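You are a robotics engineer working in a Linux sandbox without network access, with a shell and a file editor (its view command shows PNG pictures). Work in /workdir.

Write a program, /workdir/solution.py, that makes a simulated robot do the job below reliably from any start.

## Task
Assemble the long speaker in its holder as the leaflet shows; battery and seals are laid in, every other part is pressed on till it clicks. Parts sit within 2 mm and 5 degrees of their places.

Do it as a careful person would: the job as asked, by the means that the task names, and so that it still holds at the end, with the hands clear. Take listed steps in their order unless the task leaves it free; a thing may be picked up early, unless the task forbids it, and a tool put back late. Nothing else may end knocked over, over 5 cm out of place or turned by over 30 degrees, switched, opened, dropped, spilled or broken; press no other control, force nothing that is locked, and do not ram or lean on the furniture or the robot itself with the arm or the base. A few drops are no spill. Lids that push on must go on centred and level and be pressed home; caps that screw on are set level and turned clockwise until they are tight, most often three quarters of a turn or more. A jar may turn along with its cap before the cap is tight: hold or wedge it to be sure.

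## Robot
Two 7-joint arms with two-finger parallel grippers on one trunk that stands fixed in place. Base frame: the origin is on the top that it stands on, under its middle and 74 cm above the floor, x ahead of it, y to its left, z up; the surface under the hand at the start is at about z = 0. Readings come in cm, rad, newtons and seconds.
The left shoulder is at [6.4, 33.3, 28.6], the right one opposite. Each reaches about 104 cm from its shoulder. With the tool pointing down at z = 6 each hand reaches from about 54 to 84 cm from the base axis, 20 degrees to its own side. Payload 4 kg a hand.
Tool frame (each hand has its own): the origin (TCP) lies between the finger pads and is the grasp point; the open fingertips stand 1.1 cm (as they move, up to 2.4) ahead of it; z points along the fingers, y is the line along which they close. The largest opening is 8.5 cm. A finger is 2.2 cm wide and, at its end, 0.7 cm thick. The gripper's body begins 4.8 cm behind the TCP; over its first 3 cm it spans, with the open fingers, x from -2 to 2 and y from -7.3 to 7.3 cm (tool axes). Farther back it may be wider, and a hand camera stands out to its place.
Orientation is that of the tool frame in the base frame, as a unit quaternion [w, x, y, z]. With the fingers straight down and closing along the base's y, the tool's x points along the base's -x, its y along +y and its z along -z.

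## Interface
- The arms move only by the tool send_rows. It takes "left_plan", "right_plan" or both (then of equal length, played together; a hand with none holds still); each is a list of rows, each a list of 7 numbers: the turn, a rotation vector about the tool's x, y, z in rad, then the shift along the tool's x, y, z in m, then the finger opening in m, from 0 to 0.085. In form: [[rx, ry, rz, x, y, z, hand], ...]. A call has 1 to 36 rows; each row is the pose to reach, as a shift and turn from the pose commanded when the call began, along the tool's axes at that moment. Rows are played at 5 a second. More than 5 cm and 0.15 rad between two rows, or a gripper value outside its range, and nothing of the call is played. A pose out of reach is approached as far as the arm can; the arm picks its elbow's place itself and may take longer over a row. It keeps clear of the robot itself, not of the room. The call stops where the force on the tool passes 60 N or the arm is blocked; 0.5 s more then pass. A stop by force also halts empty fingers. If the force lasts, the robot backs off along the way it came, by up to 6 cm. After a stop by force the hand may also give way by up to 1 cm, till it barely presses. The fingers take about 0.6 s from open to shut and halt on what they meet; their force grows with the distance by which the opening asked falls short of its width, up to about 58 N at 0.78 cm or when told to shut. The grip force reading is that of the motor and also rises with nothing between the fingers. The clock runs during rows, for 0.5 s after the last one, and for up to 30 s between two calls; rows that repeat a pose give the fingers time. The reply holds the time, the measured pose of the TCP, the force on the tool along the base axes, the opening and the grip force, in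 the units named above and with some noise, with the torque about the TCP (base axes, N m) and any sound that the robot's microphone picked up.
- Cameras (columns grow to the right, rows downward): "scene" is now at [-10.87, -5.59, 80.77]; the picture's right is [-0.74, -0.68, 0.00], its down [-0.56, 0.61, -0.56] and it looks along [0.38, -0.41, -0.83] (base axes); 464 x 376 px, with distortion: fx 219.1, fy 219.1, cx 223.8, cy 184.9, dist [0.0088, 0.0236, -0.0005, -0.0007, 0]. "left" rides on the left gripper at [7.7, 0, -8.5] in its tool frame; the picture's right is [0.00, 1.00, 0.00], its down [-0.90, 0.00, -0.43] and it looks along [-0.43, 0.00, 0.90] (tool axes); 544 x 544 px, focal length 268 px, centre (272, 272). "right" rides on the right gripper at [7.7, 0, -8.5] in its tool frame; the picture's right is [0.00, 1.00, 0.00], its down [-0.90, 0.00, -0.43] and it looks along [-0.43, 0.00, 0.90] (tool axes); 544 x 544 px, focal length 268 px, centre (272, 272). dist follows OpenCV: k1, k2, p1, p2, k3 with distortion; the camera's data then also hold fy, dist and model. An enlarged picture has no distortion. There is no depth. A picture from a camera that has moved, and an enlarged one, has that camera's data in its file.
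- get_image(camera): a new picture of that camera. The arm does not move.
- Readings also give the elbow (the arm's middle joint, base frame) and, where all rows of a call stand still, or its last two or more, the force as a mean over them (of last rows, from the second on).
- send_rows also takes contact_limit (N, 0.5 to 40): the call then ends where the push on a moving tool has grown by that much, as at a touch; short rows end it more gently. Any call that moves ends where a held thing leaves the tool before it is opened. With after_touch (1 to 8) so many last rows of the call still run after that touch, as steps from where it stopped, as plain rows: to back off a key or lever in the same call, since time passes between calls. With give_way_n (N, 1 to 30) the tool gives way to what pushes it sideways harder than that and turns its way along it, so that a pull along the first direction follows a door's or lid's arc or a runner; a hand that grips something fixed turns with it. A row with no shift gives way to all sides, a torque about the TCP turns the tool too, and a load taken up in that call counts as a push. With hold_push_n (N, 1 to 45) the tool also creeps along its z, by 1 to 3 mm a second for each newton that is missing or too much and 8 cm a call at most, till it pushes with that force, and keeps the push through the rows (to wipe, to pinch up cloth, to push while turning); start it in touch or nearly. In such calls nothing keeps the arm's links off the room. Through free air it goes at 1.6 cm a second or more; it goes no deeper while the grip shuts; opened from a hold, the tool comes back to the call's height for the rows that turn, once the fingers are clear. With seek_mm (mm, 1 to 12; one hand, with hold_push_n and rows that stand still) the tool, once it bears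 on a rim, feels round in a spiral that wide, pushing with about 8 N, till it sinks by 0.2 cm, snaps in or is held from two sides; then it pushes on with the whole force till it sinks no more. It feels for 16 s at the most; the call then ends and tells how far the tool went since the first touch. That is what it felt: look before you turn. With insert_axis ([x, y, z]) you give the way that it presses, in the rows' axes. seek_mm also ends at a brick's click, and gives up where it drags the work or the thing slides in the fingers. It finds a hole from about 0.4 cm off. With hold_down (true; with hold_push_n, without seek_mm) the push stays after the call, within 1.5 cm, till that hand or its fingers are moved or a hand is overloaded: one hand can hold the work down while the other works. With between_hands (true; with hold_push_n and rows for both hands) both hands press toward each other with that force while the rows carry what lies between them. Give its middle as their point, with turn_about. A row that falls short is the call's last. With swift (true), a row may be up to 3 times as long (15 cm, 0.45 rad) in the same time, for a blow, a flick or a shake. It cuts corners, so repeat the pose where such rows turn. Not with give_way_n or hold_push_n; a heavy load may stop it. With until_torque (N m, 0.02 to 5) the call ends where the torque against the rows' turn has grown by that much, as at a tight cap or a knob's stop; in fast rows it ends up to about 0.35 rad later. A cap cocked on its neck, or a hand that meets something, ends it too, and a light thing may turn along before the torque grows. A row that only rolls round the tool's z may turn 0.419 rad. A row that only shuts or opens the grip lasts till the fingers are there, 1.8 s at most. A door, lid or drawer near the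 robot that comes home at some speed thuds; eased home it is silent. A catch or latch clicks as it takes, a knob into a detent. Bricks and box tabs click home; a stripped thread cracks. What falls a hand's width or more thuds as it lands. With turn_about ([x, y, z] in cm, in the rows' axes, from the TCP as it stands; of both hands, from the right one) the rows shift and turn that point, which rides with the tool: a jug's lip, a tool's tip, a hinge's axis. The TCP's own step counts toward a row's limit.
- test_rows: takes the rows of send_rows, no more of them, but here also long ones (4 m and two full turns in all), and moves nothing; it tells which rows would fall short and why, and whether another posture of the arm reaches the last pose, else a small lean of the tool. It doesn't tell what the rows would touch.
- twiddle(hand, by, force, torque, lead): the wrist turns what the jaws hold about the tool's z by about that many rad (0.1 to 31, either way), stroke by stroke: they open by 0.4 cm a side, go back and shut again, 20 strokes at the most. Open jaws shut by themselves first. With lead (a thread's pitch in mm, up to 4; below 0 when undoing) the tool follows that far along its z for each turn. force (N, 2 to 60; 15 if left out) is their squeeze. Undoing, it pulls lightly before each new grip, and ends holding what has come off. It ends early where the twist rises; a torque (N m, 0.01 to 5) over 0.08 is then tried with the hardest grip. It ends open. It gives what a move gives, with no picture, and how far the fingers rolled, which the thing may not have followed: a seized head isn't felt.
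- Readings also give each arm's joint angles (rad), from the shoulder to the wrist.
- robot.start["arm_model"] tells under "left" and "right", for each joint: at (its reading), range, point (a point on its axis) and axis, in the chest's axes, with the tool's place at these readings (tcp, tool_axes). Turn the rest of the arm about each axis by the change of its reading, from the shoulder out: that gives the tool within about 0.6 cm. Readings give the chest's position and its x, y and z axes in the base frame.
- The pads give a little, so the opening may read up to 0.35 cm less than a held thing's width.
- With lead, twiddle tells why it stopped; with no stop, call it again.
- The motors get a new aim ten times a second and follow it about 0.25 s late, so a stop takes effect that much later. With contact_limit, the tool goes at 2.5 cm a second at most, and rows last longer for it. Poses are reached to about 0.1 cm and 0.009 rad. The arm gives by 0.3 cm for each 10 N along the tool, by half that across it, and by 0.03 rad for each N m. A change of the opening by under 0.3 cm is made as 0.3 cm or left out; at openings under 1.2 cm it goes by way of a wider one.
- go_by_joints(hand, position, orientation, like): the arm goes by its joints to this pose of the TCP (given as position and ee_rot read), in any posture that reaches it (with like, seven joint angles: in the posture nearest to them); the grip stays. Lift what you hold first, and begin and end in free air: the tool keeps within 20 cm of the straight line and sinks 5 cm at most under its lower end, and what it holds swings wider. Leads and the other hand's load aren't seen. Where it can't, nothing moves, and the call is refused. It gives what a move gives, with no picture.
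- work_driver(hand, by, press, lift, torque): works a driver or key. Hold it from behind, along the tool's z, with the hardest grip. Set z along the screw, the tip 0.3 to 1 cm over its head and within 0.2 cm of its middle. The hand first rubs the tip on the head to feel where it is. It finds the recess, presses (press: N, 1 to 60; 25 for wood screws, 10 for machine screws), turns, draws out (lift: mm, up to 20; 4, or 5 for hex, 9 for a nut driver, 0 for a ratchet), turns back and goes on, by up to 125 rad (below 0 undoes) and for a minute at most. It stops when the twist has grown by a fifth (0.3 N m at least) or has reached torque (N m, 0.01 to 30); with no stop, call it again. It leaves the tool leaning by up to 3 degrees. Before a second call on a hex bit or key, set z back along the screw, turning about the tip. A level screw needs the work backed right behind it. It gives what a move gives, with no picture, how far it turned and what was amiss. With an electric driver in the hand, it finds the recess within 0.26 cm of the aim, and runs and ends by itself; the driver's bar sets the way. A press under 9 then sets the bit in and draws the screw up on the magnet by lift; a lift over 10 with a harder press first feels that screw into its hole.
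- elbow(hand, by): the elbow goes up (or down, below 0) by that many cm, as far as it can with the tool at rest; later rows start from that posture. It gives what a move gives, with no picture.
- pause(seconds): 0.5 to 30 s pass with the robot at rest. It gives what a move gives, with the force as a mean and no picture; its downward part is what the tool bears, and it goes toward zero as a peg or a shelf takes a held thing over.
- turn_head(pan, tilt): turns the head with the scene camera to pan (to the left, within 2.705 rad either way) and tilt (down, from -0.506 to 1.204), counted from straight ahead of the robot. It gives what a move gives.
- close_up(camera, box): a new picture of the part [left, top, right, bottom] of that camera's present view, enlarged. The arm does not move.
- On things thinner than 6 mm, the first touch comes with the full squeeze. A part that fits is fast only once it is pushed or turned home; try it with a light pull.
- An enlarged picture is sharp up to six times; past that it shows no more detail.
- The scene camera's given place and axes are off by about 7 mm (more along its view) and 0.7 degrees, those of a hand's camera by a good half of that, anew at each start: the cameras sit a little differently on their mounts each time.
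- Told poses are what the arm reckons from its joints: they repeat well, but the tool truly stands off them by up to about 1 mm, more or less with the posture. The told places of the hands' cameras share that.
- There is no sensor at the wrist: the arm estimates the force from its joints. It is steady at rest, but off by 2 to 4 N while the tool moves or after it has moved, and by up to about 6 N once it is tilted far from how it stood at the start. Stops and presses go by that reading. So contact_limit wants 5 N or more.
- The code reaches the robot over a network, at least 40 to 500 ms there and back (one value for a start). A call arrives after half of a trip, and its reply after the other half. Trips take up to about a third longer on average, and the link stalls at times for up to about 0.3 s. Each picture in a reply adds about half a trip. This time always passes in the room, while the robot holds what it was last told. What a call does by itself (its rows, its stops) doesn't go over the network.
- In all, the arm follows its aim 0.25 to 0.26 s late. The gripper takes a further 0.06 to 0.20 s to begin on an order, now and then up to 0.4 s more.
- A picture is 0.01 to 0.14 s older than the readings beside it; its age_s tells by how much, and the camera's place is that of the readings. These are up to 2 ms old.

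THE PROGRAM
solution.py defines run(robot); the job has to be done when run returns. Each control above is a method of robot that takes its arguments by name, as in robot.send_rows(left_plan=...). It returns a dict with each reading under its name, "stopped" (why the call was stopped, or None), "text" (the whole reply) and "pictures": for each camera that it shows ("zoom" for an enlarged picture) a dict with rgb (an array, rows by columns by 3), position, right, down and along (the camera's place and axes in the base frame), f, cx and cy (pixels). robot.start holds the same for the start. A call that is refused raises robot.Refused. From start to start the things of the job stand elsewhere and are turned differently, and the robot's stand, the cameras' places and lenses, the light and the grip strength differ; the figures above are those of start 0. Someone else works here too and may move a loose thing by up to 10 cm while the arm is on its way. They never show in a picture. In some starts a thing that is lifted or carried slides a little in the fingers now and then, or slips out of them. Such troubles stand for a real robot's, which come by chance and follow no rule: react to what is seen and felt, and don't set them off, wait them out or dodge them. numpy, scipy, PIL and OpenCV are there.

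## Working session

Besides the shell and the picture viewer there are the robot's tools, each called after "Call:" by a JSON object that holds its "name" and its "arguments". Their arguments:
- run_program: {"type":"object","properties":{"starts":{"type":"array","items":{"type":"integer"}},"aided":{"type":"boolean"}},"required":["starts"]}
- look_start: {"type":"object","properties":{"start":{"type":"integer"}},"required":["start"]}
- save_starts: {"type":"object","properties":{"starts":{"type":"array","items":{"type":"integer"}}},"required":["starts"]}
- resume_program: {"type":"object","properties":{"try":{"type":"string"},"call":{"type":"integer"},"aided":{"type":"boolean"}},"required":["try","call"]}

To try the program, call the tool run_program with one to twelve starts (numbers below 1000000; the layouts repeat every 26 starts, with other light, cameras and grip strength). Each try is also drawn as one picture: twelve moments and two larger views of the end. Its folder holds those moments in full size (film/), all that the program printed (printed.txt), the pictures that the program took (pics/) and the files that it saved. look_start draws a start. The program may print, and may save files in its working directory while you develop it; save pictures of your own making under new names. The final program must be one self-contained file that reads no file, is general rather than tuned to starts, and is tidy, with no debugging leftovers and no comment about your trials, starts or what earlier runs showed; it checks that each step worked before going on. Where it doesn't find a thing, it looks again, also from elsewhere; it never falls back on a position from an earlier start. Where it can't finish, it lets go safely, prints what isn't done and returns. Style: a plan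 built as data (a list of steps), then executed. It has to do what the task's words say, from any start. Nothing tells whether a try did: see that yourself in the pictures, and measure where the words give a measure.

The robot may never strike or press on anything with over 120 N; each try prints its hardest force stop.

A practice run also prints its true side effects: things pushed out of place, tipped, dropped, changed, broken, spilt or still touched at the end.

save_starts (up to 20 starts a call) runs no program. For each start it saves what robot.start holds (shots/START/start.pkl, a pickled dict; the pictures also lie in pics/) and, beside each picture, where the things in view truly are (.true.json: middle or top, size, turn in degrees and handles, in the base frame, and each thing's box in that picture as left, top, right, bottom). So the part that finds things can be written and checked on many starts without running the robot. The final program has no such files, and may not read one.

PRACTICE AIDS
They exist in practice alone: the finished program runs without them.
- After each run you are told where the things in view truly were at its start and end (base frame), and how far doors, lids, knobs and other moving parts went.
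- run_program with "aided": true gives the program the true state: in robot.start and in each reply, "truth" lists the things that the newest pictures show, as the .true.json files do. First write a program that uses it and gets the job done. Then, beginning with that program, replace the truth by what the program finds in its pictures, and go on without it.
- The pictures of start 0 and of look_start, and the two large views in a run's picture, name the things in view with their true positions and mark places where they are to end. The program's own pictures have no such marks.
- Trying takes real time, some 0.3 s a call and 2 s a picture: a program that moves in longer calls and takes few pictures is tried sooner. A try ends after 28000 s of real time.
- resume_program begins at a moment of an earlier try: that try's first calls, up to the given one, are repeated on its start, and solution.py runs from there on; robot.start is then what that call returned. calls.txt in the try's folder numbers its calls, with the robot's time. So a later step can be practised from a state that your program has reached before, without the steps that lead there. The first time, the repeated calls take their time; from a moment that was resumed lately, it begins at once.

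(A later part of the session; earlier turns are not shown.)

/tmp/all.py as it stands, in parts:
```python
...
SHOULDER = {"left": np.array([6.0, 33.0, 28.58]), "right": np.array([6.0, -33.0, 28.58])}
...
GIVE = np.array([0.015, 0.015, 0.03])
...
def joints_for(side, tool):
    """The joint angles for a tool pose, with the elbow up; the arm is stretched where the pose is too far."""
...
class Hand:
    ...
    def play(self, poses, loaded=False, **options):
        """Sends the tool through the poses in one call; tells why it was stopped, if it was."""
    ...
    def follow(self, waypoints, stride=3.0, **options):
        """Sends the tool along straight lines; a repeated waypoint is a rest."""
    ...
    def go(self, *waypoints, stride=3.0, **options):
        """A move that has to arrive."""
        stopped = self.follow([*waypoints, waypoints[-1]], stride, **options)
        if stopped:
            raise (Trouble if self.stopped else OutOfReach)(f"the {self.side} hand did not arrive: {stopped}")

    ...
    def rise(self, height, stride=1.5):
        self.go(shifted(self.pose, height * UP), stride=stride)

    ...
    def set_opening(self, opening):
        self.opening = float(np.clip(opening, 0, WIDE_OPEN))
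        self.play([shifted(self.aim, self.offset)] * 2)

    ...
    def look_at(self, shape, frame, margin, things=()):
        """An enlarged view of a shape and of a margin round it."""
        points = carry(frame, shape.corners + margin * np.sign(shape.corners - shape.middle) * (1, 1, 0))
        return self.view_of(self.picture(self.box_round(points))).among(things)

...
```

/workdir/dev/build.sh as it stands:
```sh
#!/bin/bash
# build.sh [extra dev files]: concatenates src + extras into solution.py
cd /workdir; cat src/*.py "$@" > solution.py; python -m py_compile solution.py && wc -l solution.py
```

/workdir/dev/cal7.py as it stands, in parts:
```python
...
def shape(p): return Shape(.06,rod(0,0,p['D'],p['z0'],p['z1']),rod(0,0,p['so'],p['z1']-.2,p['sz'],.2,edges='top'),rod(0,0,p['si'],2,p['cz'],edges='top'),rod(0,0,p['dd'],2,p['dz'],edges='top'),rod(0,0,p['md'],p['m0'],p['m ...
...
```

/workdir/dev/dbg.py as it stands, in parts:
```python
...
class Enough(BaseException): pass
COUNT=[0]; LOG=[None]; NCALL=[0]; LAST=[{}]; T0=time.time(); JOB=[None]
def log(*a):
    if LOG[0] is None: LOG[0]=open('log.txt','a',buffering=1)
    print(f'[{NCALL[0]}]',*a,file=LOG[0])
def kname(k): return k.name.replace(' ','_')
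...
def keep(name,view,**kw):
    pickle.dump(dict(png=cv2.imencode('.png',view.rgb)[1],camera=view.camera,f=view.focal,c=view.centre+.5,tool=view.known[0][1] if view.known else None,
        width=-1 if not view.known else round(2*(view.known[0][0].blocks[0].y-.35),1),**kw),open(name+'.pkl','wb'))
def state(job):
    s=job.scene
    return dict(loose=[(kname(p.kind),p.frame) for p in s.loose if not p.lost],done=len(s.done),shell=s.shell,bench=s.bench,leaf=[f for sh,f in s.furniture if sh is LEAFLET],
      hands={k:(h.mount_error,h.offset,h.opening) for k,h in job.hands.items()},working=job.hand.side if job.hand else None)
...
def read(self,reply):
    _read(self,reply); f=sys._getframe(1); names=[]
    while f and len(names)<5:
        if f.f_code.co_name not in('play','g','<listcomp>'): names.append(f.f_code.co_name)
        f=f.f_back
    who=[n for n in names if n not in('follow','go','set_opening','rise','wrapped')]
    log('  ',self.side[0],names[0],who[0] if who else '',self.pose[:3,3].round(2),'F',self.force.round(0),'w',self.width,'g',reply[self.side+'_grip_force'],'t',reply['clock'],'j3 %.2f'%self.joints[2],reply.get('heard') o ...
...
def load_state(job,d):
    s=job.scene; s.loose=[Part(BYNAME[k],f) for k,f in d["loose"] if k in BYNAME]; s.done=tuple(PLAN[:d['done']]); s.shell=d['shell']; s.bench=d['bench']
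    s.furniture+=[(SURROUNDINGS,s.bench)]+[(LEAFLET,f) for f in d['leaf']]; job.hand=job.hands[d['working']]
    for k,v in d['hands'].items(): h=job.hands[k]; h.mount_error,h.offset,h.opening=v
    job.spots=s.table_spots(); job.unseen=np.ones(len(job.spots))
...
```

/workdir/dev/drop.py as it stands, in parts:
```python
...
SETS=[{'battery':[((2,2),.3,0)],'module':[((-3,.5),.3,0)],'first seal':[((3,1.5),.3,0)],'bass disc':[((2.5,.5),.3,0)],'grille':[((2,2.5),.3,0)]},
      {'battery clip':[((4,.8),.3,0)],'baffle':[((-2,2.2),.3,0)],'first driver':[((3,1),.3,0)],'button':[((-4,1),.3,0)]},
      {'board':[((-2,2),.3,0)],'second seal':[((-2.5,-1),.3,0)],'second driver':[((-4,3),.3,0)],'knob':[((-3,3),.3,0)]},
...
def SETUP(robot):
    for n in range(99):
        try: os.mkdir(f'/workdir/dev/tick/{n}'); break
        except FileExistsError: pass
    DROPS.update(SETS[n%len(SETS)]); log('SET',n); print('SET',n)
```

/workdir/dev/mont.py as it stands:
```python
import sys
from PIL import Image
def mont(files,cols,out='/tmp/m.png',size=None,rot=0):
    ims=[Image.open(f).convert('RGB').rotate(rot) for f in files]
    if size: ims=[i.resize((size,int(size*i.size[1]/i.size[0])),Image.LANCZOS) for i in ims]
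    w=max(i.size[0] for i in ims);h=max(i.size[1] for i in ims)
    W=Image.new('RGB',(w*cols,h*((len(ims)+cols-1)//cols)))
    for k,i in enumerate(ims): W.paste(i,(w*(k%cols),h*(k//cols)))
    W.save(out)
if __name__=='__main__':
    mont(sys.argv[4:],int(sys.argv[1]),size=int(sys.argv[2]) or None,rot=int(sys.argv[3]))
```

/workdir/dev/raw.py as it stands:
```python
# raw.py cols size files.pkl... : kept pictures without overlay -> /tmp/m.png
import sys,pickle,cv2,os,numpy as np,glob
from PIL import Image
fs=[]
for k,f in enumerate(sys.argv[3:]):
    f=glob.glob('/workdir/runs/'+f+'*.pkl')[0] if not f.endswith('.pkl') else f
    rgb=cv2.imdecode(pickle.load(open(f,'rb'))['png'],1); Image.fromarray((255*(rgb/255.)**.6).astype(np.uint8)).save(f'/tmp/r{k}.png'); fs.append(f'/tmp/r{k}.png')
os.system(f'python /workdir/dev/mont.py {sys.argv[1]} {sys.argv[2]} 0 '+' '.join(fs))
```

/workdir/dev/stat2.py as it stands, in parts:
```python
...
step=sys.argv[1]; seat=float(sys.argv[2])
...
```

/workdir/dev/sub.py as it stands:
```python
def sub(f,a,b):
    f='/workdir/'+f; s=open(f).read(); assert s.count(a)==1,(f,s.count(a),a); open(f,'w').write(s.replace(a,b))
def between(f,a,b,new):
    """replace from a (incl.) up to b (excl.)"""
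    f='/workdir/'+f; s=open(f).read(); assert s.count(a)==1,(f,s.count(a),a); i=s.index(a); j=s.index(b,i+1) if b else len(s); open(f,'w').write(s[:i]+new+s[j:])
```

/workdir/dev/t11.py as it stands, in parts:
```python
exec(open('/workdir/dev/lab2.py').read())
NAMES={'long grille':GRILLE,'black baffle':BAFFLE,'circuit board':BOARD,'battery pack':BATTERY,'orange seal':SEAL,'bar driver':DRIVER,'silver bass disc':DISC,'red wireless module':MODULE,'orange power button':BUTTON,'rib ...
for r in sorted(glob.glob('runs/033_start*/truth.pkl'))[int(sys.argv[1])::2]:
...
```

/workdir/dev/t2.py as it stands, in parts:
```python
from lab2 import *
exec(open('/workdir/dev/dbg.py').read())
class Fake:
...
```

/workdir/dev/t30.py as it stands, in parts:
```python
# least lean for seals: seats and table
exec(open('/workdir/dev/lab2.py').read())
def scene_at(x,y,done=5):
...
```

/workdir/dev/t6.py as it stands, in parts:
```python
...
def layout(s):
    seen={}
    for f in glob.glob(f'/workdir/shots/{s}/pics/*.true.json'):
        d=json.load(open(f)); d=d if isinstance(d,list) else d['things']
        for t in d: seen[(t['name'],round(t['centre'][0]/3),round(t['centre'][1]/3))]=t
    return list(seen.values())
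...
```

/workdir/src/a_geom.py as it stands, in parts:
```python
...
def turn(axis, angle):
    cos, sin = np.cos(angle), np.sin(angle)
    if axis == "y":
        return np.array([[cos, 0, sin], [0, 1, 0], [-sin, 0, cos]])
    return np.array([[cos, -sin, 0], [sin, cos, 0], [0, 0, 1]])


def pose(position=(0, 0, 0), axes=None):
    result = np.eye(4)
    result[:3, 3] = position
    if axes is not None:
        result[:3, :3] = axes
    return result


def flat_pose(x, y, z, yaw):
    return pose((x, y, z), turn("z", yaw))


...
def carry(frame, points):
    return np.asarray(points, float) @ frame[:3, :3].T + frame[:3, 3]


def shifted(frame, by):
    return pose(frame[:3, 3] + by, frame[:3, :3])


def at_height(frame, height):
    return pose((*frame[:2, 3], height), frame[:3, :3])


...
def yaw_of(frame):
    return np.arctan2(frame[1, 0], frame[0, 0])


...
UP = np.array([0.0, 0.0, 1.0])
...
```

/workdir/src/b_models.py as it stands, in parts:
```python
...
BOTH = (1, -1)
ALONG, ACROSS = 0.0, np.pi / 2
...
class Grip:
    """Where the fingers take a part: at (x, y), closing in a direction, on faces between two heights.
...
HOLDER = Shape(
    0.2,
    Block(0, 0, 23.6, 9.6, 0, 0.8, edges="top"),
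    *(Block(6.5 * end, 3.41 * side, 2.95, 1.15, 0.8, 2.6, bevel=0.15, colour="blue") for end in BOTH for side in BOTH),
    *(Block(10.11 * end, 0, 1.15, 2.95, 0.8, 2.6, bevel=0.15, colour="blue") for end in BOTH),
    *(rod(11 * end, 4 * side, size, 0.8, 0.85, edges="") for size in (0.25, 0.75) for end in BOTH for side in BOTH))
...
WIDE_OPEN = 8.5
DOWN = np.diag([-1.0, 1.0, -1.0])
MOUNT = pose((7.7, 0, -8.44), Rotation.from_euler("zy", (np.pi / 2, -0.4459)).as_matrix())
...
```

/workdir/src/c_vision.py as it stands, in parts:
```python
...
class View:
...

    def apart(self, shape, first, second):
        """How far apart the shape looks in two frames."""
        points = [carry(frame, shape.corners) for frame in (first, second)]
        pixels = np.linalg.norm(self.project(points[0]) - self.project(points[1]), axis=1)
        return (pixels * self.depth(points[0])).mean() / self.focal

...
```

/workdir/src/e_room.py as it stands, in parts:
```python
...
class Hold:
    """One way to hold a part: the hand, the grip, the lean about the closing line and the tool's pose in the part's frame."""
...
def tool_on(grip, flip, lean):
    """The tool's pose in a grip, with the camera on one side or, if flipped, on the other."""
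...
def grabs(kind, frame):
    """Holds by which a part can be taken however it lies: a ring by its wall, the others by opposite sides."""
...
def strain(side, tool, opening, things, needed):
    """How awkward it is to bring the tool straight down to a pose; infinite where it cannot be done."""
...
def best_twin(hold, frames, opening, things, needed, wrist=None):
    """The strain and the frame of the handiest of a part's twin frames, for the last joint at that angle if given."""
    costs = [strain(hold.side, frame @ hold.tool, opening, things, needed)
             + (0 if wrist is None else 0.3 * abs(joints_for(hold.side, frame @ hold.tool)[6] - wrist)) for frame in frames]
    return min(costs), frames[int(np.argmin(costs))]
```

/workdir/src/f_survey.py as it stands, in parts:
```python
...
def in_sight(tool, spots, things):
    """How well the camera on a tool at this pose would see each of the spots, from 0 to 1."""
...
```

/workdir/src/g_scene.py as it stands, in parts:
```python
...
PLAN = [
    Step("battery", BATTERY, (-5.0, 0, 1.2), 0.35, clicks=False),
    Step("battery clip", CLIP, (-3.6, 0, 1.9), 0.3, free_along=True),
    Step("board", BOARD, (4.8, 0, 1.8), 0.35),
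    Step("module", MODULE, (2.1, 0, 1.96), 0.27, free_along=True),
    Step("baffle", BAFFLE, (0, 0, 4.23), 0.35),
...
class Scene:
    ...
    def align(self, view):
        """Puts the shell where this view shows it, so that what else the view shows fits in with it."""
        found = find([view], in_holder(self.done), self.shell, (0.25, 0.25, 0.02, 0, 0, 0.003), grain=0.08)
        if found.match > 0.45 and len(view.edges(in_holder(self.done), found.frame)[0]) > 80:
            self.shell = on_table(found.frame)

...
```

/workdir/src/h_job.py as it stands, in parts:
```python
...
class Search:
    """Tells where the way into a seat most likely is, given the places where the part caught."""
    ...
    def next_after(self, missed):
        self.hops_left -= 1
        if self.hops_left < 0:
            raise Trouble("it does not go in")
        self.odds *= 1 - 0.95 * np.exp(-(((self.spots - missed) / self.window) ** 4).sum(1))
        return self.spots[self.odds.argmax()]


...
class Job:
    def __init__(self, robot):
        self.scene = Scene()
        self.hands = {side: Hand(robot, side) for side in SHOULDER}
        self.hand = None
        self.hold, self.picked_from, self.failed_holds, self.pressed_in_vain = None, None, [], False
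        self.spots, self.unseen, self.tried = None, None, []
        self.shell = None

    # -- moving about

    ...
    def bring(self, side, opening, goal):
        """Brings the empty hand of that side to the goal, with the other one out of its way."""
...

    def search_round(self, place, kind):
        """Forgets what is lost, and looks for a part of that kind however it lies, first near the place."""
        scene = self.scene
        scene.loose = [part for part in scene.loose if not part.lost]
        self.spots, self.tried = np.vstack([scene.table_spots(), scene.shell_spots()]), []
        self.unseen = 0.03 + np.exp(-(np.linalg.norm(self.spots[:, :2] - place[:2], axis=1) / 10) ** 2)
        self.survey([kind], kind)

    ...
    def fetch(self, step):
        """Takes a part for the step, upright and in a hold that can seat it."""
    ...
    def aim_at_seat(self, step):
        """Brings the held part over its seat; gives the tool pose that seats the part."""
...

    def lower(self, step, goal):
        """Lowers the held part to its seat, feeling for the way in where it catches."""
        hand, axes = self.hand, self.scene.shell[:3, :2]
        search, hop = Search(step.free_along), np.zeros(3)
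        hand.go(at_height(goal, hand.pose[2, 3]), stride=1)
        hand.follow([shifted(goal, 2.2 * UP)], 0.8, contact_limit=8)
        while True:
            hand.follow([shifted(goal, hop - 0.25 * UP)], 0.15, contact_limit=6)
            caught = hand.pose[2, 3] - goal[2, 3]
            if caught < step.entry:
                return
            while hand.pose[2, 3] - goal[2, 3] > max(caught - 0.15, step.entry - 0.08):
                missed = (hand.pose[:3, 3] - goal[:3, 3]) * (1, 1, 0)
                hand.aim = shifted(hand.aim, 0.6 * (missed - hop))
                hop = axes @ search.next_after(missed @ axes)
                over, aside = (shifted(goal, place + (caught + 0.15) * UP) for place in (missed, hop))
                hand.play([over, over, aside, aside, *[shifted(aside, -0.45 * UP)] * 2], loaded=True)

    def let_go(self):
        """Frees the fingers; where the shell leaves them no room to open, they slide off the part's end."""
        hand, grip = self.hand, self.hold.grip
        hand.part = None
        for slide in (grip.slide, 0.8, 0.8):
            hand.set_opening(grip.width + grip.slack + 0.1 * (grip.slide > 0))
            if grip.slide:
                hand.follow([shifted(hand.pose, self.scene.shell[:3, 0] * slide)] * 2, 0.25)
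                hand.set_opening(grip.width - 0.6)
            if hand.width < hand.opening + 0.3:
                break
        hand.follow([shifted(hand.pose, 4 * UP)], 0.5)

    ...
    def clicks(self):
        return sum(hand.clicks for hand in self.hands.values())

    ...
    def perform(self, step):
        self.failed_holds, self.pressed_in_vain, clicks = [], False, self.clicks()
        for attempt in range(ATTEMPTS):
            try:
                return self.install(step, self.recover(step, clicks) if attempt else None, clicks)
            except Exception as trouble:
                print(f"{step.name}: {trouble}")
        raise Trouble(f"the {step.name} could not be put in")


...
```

View /tmp/m.png

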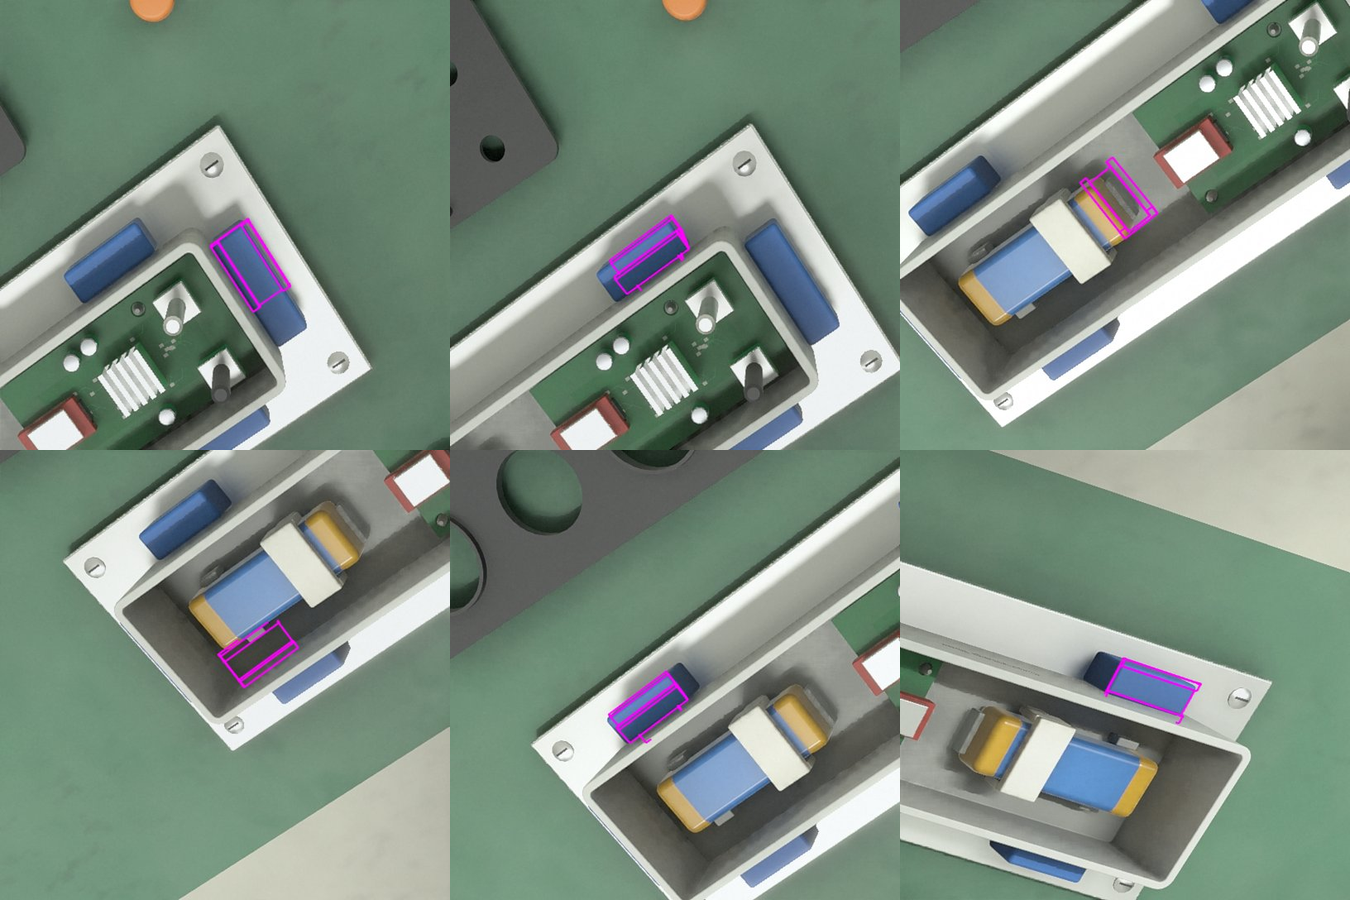

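```bash
cd /workdir && cp -r src src_v2
python - <<'E'
import sys; sys.path.insert(0,'dev')
from sub import *
between('src/h_job.py','    def lower(self, step, goal):','    def let_go(self):','''    def hemmed_in(self):
        """Whether the held part has no room to move across the shell."""
        hand, across, ends = self.hand, self.scene.shell[:3, 1], []
        start = shifted(hand.pose, 0.06 * UP)
        for side in (*BOTH, 0):
            hand.play([shifted(start, 0.18 * side * across)] * 3, loaded=True)
            ends.append((hand.pose[:3, 3] + GIVE * hand.force) @ across)
        return ends[0] - ends[1] < 0.18

    def lower(self, step, goal):
        """Lowers the held part to its seat, feeling for the way in where it catches."""
        hand, axes = self.hand, self.scene.shell[:3, :2]
        search, hop = Search(step.free_along), np.zeros(3)
        hand.go(at_height(goal, hand.pose[2, 3]), stride=1)
        hand.follow([shifted(goal, 2.2 * UP)], 0.8, contact_limit=8)
        rest = hand.force
        while True:
            hand.follow([shifted(goal, hop - 0.25 * UP)], 0.15, contact_limit=6)
            caught = hand.pose[2, 3] - goal[2, 3]
            if caught < step.entry or caught < step.entry + 0.18 and self.hemmed_in():
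                return
            while hand.pose[2, 3] - goal[2, 3] > max(caught - 0.15, step.entry - 0.08):
                missed = (hand.pose[:3, 3] - goal[:3, 3]) * (1, 1, 0)
                hand.aim = shifted(hand.aim, 0.6 * (missed - hop - GIVE * (hand.force - rest) * (1, 1, 0)))
                hop = axes @ search.next_after(missed @ axes)
                over, aside = (shifted(goal, place + (caught + 0.15) * UP) for place in (missed, hop))
                hand.play([over, over, aside, aside, *[shifted(aside, -0.45 * UP)] * 2], loaded=True)

''')
sub('src/c_vision.py','''    def apart(self, shape, first, second):''','''    def points_at(self, height):
        """For each pixel, the point at that height on its line of sight."""
        pixels = np.stack(np.meshgrid(*map(np.arange, self.size)), axis=-1)
        rays = (pixels - self.centre) / self.focal @ self.camera[:3, :2].T + self.camera[:3, 2]
        return self.eye + rays * (height - self.eye[2]) / rays[..., 2:]

    def apart(self, shape, first, second):''')
sub('src/h_job.py','''    def search_round(self, place, kind):''','''    def look_down(self, side, tool):
        view = self.bring(side, WIDE_OPEN, tool).look_at(HOLDER, self.scene.shell, 1)
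        self.scene.align(view)
        return view

    def note_holder(self):
        """Keeps a picture of the holder from straight above, so that a part that falls onto it will stand out."""
        scene, things = self.scene, self.scene.things()
        tools = [scene.shell @ pose(26 * UP, turn("z", yaw) @ DOWN @ turn("y", lean)) @ pose(-MOUNT[:3, 3])
                 for yaw in np.arange(0, 2 * np.pi, np.pi / 8) for lean in (0, -0.25, -0.5)]
        tools = [tool for tool in tools if in_sight(tool, carry(scene.shell, HOLDER.corners), []).all()]
        outlook = min(product(SHOULDER, tools), key=lambda pair: strain(*pair, WIDE_OPEN, things, 1.5) + np.abs(
            joints_for(*pair) - self.hands[pair[0]].joints).max() + 5 * (pair[0] != self.hand.side))
        self.before = outlook, self.look_down(*outlook)

    def search_round(self, place, kind):''')
sub('src/h_job.py','''        self.shell = None

    # -- moving''','''        self.shell, self.before = None, None

    # -- moving''')
sub('src/h_job.py','''        self.failed_holds, self.pressed_in_vain, clicks = [], False, self.clicks()
''','''        self.failed_holds, self.pressed_in_vain, clicks = [], False, self.clicks()
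        self.note_holder()
''')
E
cat > dev/data.py <<'E'

# practice only: drops over the shell, pictures before and after; the step is then skipped or recovered
SETS=[(['battery','board','baffle'],['battery clip','module'],5),(['battery clip','module'],[],4)]
MODE={}; ROBOT=[None]
def SETUP(robot):
    for n in range(99):
        try: os.mkdir(f'/workdir/dev/tick/{n}'); break
        except FileExistsError: pass
    MODE['n']=n; ROBOT[0]=robot; MODE['rng']=np.random.default_rng(n+int(os.path.basename(os.getcwd())[:3])*100); log('SET',n); print('SET',n)
def drop_it(job,step):
    rng=MODE['rng']; part=job.fetch(step); goal=job.aim_at_seat(step); hand=job.hand
    off=np.zeros(3) if rng.random()<.25 else np.r_[rng.normal(0,1.8),rng.normal(0,1.0),.3]
    hand.go(shifted(at_height(goal,hand.pose[2,3]),job.scene.shell[:3,:3]@off),stride=1)
    log('DROP',step.name,off); held=part.frame; hand.part=None; hand.set_opening(hand.width+1.5); hand.rise(4)
    return part,held
def truth_of(job):
    r=ROBOT[0].close_up(camera=job.hand.side,box=[0,0,544,544]); return r.get('truth')
def record(job,step,held,part):
    outlook,ref=job.before; now=job.look_down(*outlook); COUNT[0]+=1; name=f'{COUNT[0]:03d}_drop_{kname(step.kind)}'
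    tr=truth_of(job); st=state(job); keep(name+'_ref',ref,state=st); keep(name+'_now',now,state=st,held=held,truth=tr,seat=step.seat)
    key={'battery':'battery pack','clip':'clip','board':'circuit','module':'module','baffle':'baffle'}.get(step.kind.name,step.kind.name)
    hits=[t for t in (tr or []) if key in str(t.get('name'))]; log('TRUTH',hits)
    place=min([np.array(t['middle']) for t in hits] or [held[:3,3]*(1,1,0)+2*UP],key=lambda p:np.linalg.norm((p-held[:3,3])[:2]))
    reach=step.kind.shape.radius
    keep(name+'_close',job.hand.look_at(step.kind.shape,pose(place-step.kind.shape.middle),min(1.5*reach,reach+2)),state=st,place=place)
    hold=Hold(job.hand.side,step.kind.grips[0],0.,tool_on(Grip(0,ACROSS,2,0,1),False,0.))
    for lean in (0,.25,-.25,.5):
        c,f=best_twin(replace(hold,tool=tool_on(hold.grip,False,lean)),[flat_pose(*place[:2],5.5,yaw_of(job.scene.shell)+y) for y in (0,np.pi)],5,job.scene.furniture,1)
        if c<np.inf:
            job.bring(hold.side,5.,shifted(f@tool_on(hold.grip,False,lean),2*UP)); job.scene.align(job.hand.look_at(HOLDER,job.scene.shell,0))
            keep(name+'_side',job.hand.look_at(step.kind.shape,pose(place-step.kind.shape.middle),reach),state=state(job),place=place); break
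_perform=Job.perform
def perform(job,step):
    drops,skips,until=SETS[MODE['n']%len(SETS)]
    if len(job.scene.done)+MODE.get('skipped',0)>=until: raise Enough('enough')
    if step.name in skips: MODE['skipped']=MODE.get('skipped',0)+1; return
    if step.name not in drops: return _perform(job,step)
    job.note_holder(); job.failed_holds=[]
    part,held=drop_it(job,step); job.scene.loose.remove(part); record(job,step,held,part); MODE['skipped']=MODE.get('skipped',0)+1
Job.perform=perform
E
python - <<'E'
import json,glob
f=sorted(glob.glob('/workdir/shots/3/pics/*.true.json'))[0]; print(open(f).read()[:600])
E
```

```text
{"time_s": 0.0, "things": [{"name": "battery pack", "centre": [20.8, -22.1, 0.8], "size": [6.4, 2.2, 1.6], "yaw": -117.0, "tilt": 0, "foot_top_z": [0.0, 1.6], "box": [107, 0, 147, 22]}, {"name": "orange seal", "centre": [51.9, -70.1, 0.2], "size": [4.4, 4.4, 0.4], "yaw": 52.0, "tilt": 0, "foot_top_z": [0.0, 0.4]}, {"name": "orange seal", "centre": [16.3, -77.5, 0.2], "size": [4.4, 4.4, 0.4], "yaw": 178.0, "tilt": 0, "foot_top_z": [0.0, 0.4]}, {"name": "white battery clip", "centre": [14.5, -32.5, 0.7], "size": [1.4, 2.9, 1.3], "yaw": 101.0, "tilt": 0, "foot_top_z": [0.0, 1.3]}, {"name": "circu
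```

```bash
cd /workdir && python - <<'E'
import sys; sys.path.insert(0,'dev')
from sub import *
sub('dev/dbg.py',"done=len(s.done),","done=[x.name for x in s.done],")
sub('dev/dbg.py',"s.done=tuple(PLAN[:d['done']])","s.done=tuple(PLAN[:d['done']] if isinstance(d['done'],int) else [x for x in PLAN if x.name in d['done']])")
sub('dev/lab2.py',"s.done=tuple(PLAN[:d['done']])","s.done=tuple(PLAN[:d['done']] if isinstance(d['done'],int) else [x for x in PLAN if x.name in d['done']])")
sub('dev/data.py',"t['middle']","t['centre']")
E
rm -rf dev/tick; mkdir dev/tick; dev/build.sh dev/dbg.py dev/data.py
```

```text
2392 solution.py
```

Call:
{"name": "run_program", "arguments": {"starts": [1000,1001], "aided": true}}

```text
start 1000: the program ran to its end; ended at 1221 s after 408 calls; force stops 0; side effects: none; picture: runs/053_start1000/film.png
truly, at the start (base frame, cm): battery pack middle [36.9, -22.0, 0.8], turned 52.0 degrees; orange seal middle [14.7, -73.5, 0.2], turned -175.0 degrees; orange seal middle [12.6, -40.8, 0.2], turned -7.0 degrees; white battery clip middle [25.4, -56.6, 0.7], turned -146.0 degrees; circuit board middle [25.2, -21.1, 2.2], turned 6.0 degrees; red wireless module middle [12.1, -26.5, 0.5], turned 59.0 degrees; black baffle middle [43.6, -37.8, 0.9], turned -76.0 degrees; bar driver middle [23.8, -69.8, 1.3], turned 41.0 degrees; bar driver middle [12.6, -48.8, 1.3], turned 12.0 degrees; silver bass disc middle [40.8, -52.6, 0.8], turned 157.0 degrees; ribbed volume knob middle [11.7, -57.4, 0.8], turned -5.0 degrees; orange power button middle [55.2, -70.0, 0.6], turned 10.0 degrees; long grille middle [37.4, -65.1, 0.8], turned -117.0 degrees; header card middle [36.5, -8.8, 7.4], turned -180.0 degrees;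 short divider middle [43.6, 0.8, 2.1], turned -180.0 degrees; long divider middle [36.5, -5.6, 2.1], turned -180.0 degrees
truly, at the end (base frame, cm): battery pack middle [29.0, -34.9, 2.0], turned -90.0 degrees; orange seal middle [14.7, -73.5, 0.2], turned -175.0 degrees; orange seal middle [12.6, -40.8, 0.2], turned -7.0 degrees; circuit board middle [29.0, -45.0, 4.6], turned -91.0 degrees; red wireless module middle [12.1, -26.5, 0.5], turned 59.0 degrees; black baffle middle [43.6, -37.8, 0.9], turned -76.0 degrees; bar driver middle [25.1, -60.0, 1.3], turned -124.0 degrees; bar driver middle [12.6, -48.8, 1.3], turned 12.0 degrees; silver bass disc middle [40.8, -52.6, 0.8], turned 157.0 degrees; ribbed volume knob middle [11.7, -57.4, 0.8], turned -5.0 degrees; orange power button middle [49.0, -64.1, 0.6], turned -154.0 degrees; long grille middle [37.4, -65.1, 0.8], turned -117.0 degrees; long grey shell middle [29.0, -39.9, 2.8], turned -90.0 degrees
SET 1
board: it does not click
board: it is no longer where it was
board: it is no longer where it was
board: it is no longer where it was
board: it is no longer where it was
board: it is no longer where it was
board: it is no longer where it was
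board: it is no longer where it was
board: it is no longer where it was
board: it is no longer where it was
Stopped: the board could not be put in
Not done: battery clip, board, module, baffle, first seal, second seal, first driver, second driver, bass disc, button, knob, grille.
real 1480 calls 407

start 1001: the program ran to its end; ended at 266 s after 141 calls; force stops 0; side effects: none; picture: runs/053_start1001/film.png
truly, at the start (base frame, cm): battery pack middle [27.9, -30.3, 0.8], turned -101.0 degrees; orange seal middle [24.8, -95.3, 0.2], turned -151.0 degrees; white battery clip middle [19.0, -36.1, 0.7], turned 136.0 degrees; circuit board middle [15.0, -46.7, 2.2], turned 40.0 degrees; red wireless module middle [34.6, -25.7, 0.5], turned 32.0 degrees; black baffle middle [45.5, -38.1, 0.9], turned -91.0 degrees; bar driver middle [40.1, -59.8, 1.3], turned -79.0 degrees; bar driver middle [31.0, -70.9, 1.3], turned 166.0 degrees; silver bass disc middle [43.6, -73.5, 0.8], turned 123.0 degrees; ribbed volume knob middle [16.1, -57.0, 0.8], turned -72.0 degrees; orange power button middle [38.0, -53.6, 0.6], turned -5.0 degrees; long grille middle [13.4, -67.2, 0.8], turned -139.0 degrees; small red speaker middle [44.5, 0.0, 3.4], turned -86.0 degrees; leaflet middle [62.9, 7.0, 13.3], turned -90.0 degrees; header card middle [36.5, -18.8, 7.4], turned -180.0 degrees; short divider middle [43.6, -9.2, 2.1], turned -180.0 degrees
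truly, at the end (base frame, cm): battery pack middle [29.4, -45.4, 2.7], turned 95.0 degrees; white battery clip middle [19.0, -36.1, 0.7], turned 136.0 degrees; circuit board middle [28.6, -57.5, 7.0], turned -89.0 degrees; red wireless module middle [34.6, -25.7, 0.5], turned 32.0 degrees; black baffle middle [41.2, -37.9, 0.9], turned -60.0 degrees; bar driver middle [40.1, -59.8, 1.3], turned -79.0 degrees; bar driver middle [31.0, -70.9, 1.3], turned 166.0 degrees; silver bass disc middle [43.6, -73.5, 0.8], turned 123.0 degrees; ribbed volume knob middle [16.1, -57.0, 0.8], turned -72.0 degrees; orange power button middle [38.0, -53.6, 0.6], turned -5.0 degrees; long grille middle [13.4, -67.2, 0.8], turned -139.0 degrees; long grey shell middle [29.0, -50.0, 2.8], turned -90.0 degrees
SET 0
Stopped: the shell is not to be seen
Not done: battery, battery clip, board, module, baffle, first seal, second seal, first driver, second driver, bass disc, button, knob, grille.
real 248 calls 139
```

```bash
cd /workdir; grep -h "DROP\|TRUTH" runs/053_*/log.txt | cut -c1-260; python dev/raw.py 4 400 $(ls runs/053_*/*_drop_*{ref,now,close,side}.pkl | sort | head -12)
```

```text
[96] DROP battery clip [-0.49   1.583  0.3  ]
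[102] TRUTH [{'name': 'white battery clip', 'centre': [29.7, -42.4, 1.9], 'size': [1.4, 2.9, 1.3], 'yaw': 8.0, 'tilt': 180, 'foot_top_z': [1.2, 2.5]}]
[64] DROP battery [-0.852 -0.804  0.3  ]
[70] TRUTH [{'name': 'battery pack', 'centre': [29.4, -45.4, 2.7], 'size': [6.4, 2.2, 1.6], 'yaw': 95.0, 'tilt': 180, 'foot_top_z': [1.9, 3.5]}]
[99] DROP board [ 2.499 -0.457  0.3  ]
[105] TRUTH [{'name': 'circuit board', 'centre': [28.6, -57.5, 7.0], 'size': [8.2, 4.4, 4.4], 'yaw': -89.0, 'tilt': 0, 'foot_top_z': [4.8, 9.2]}]
```

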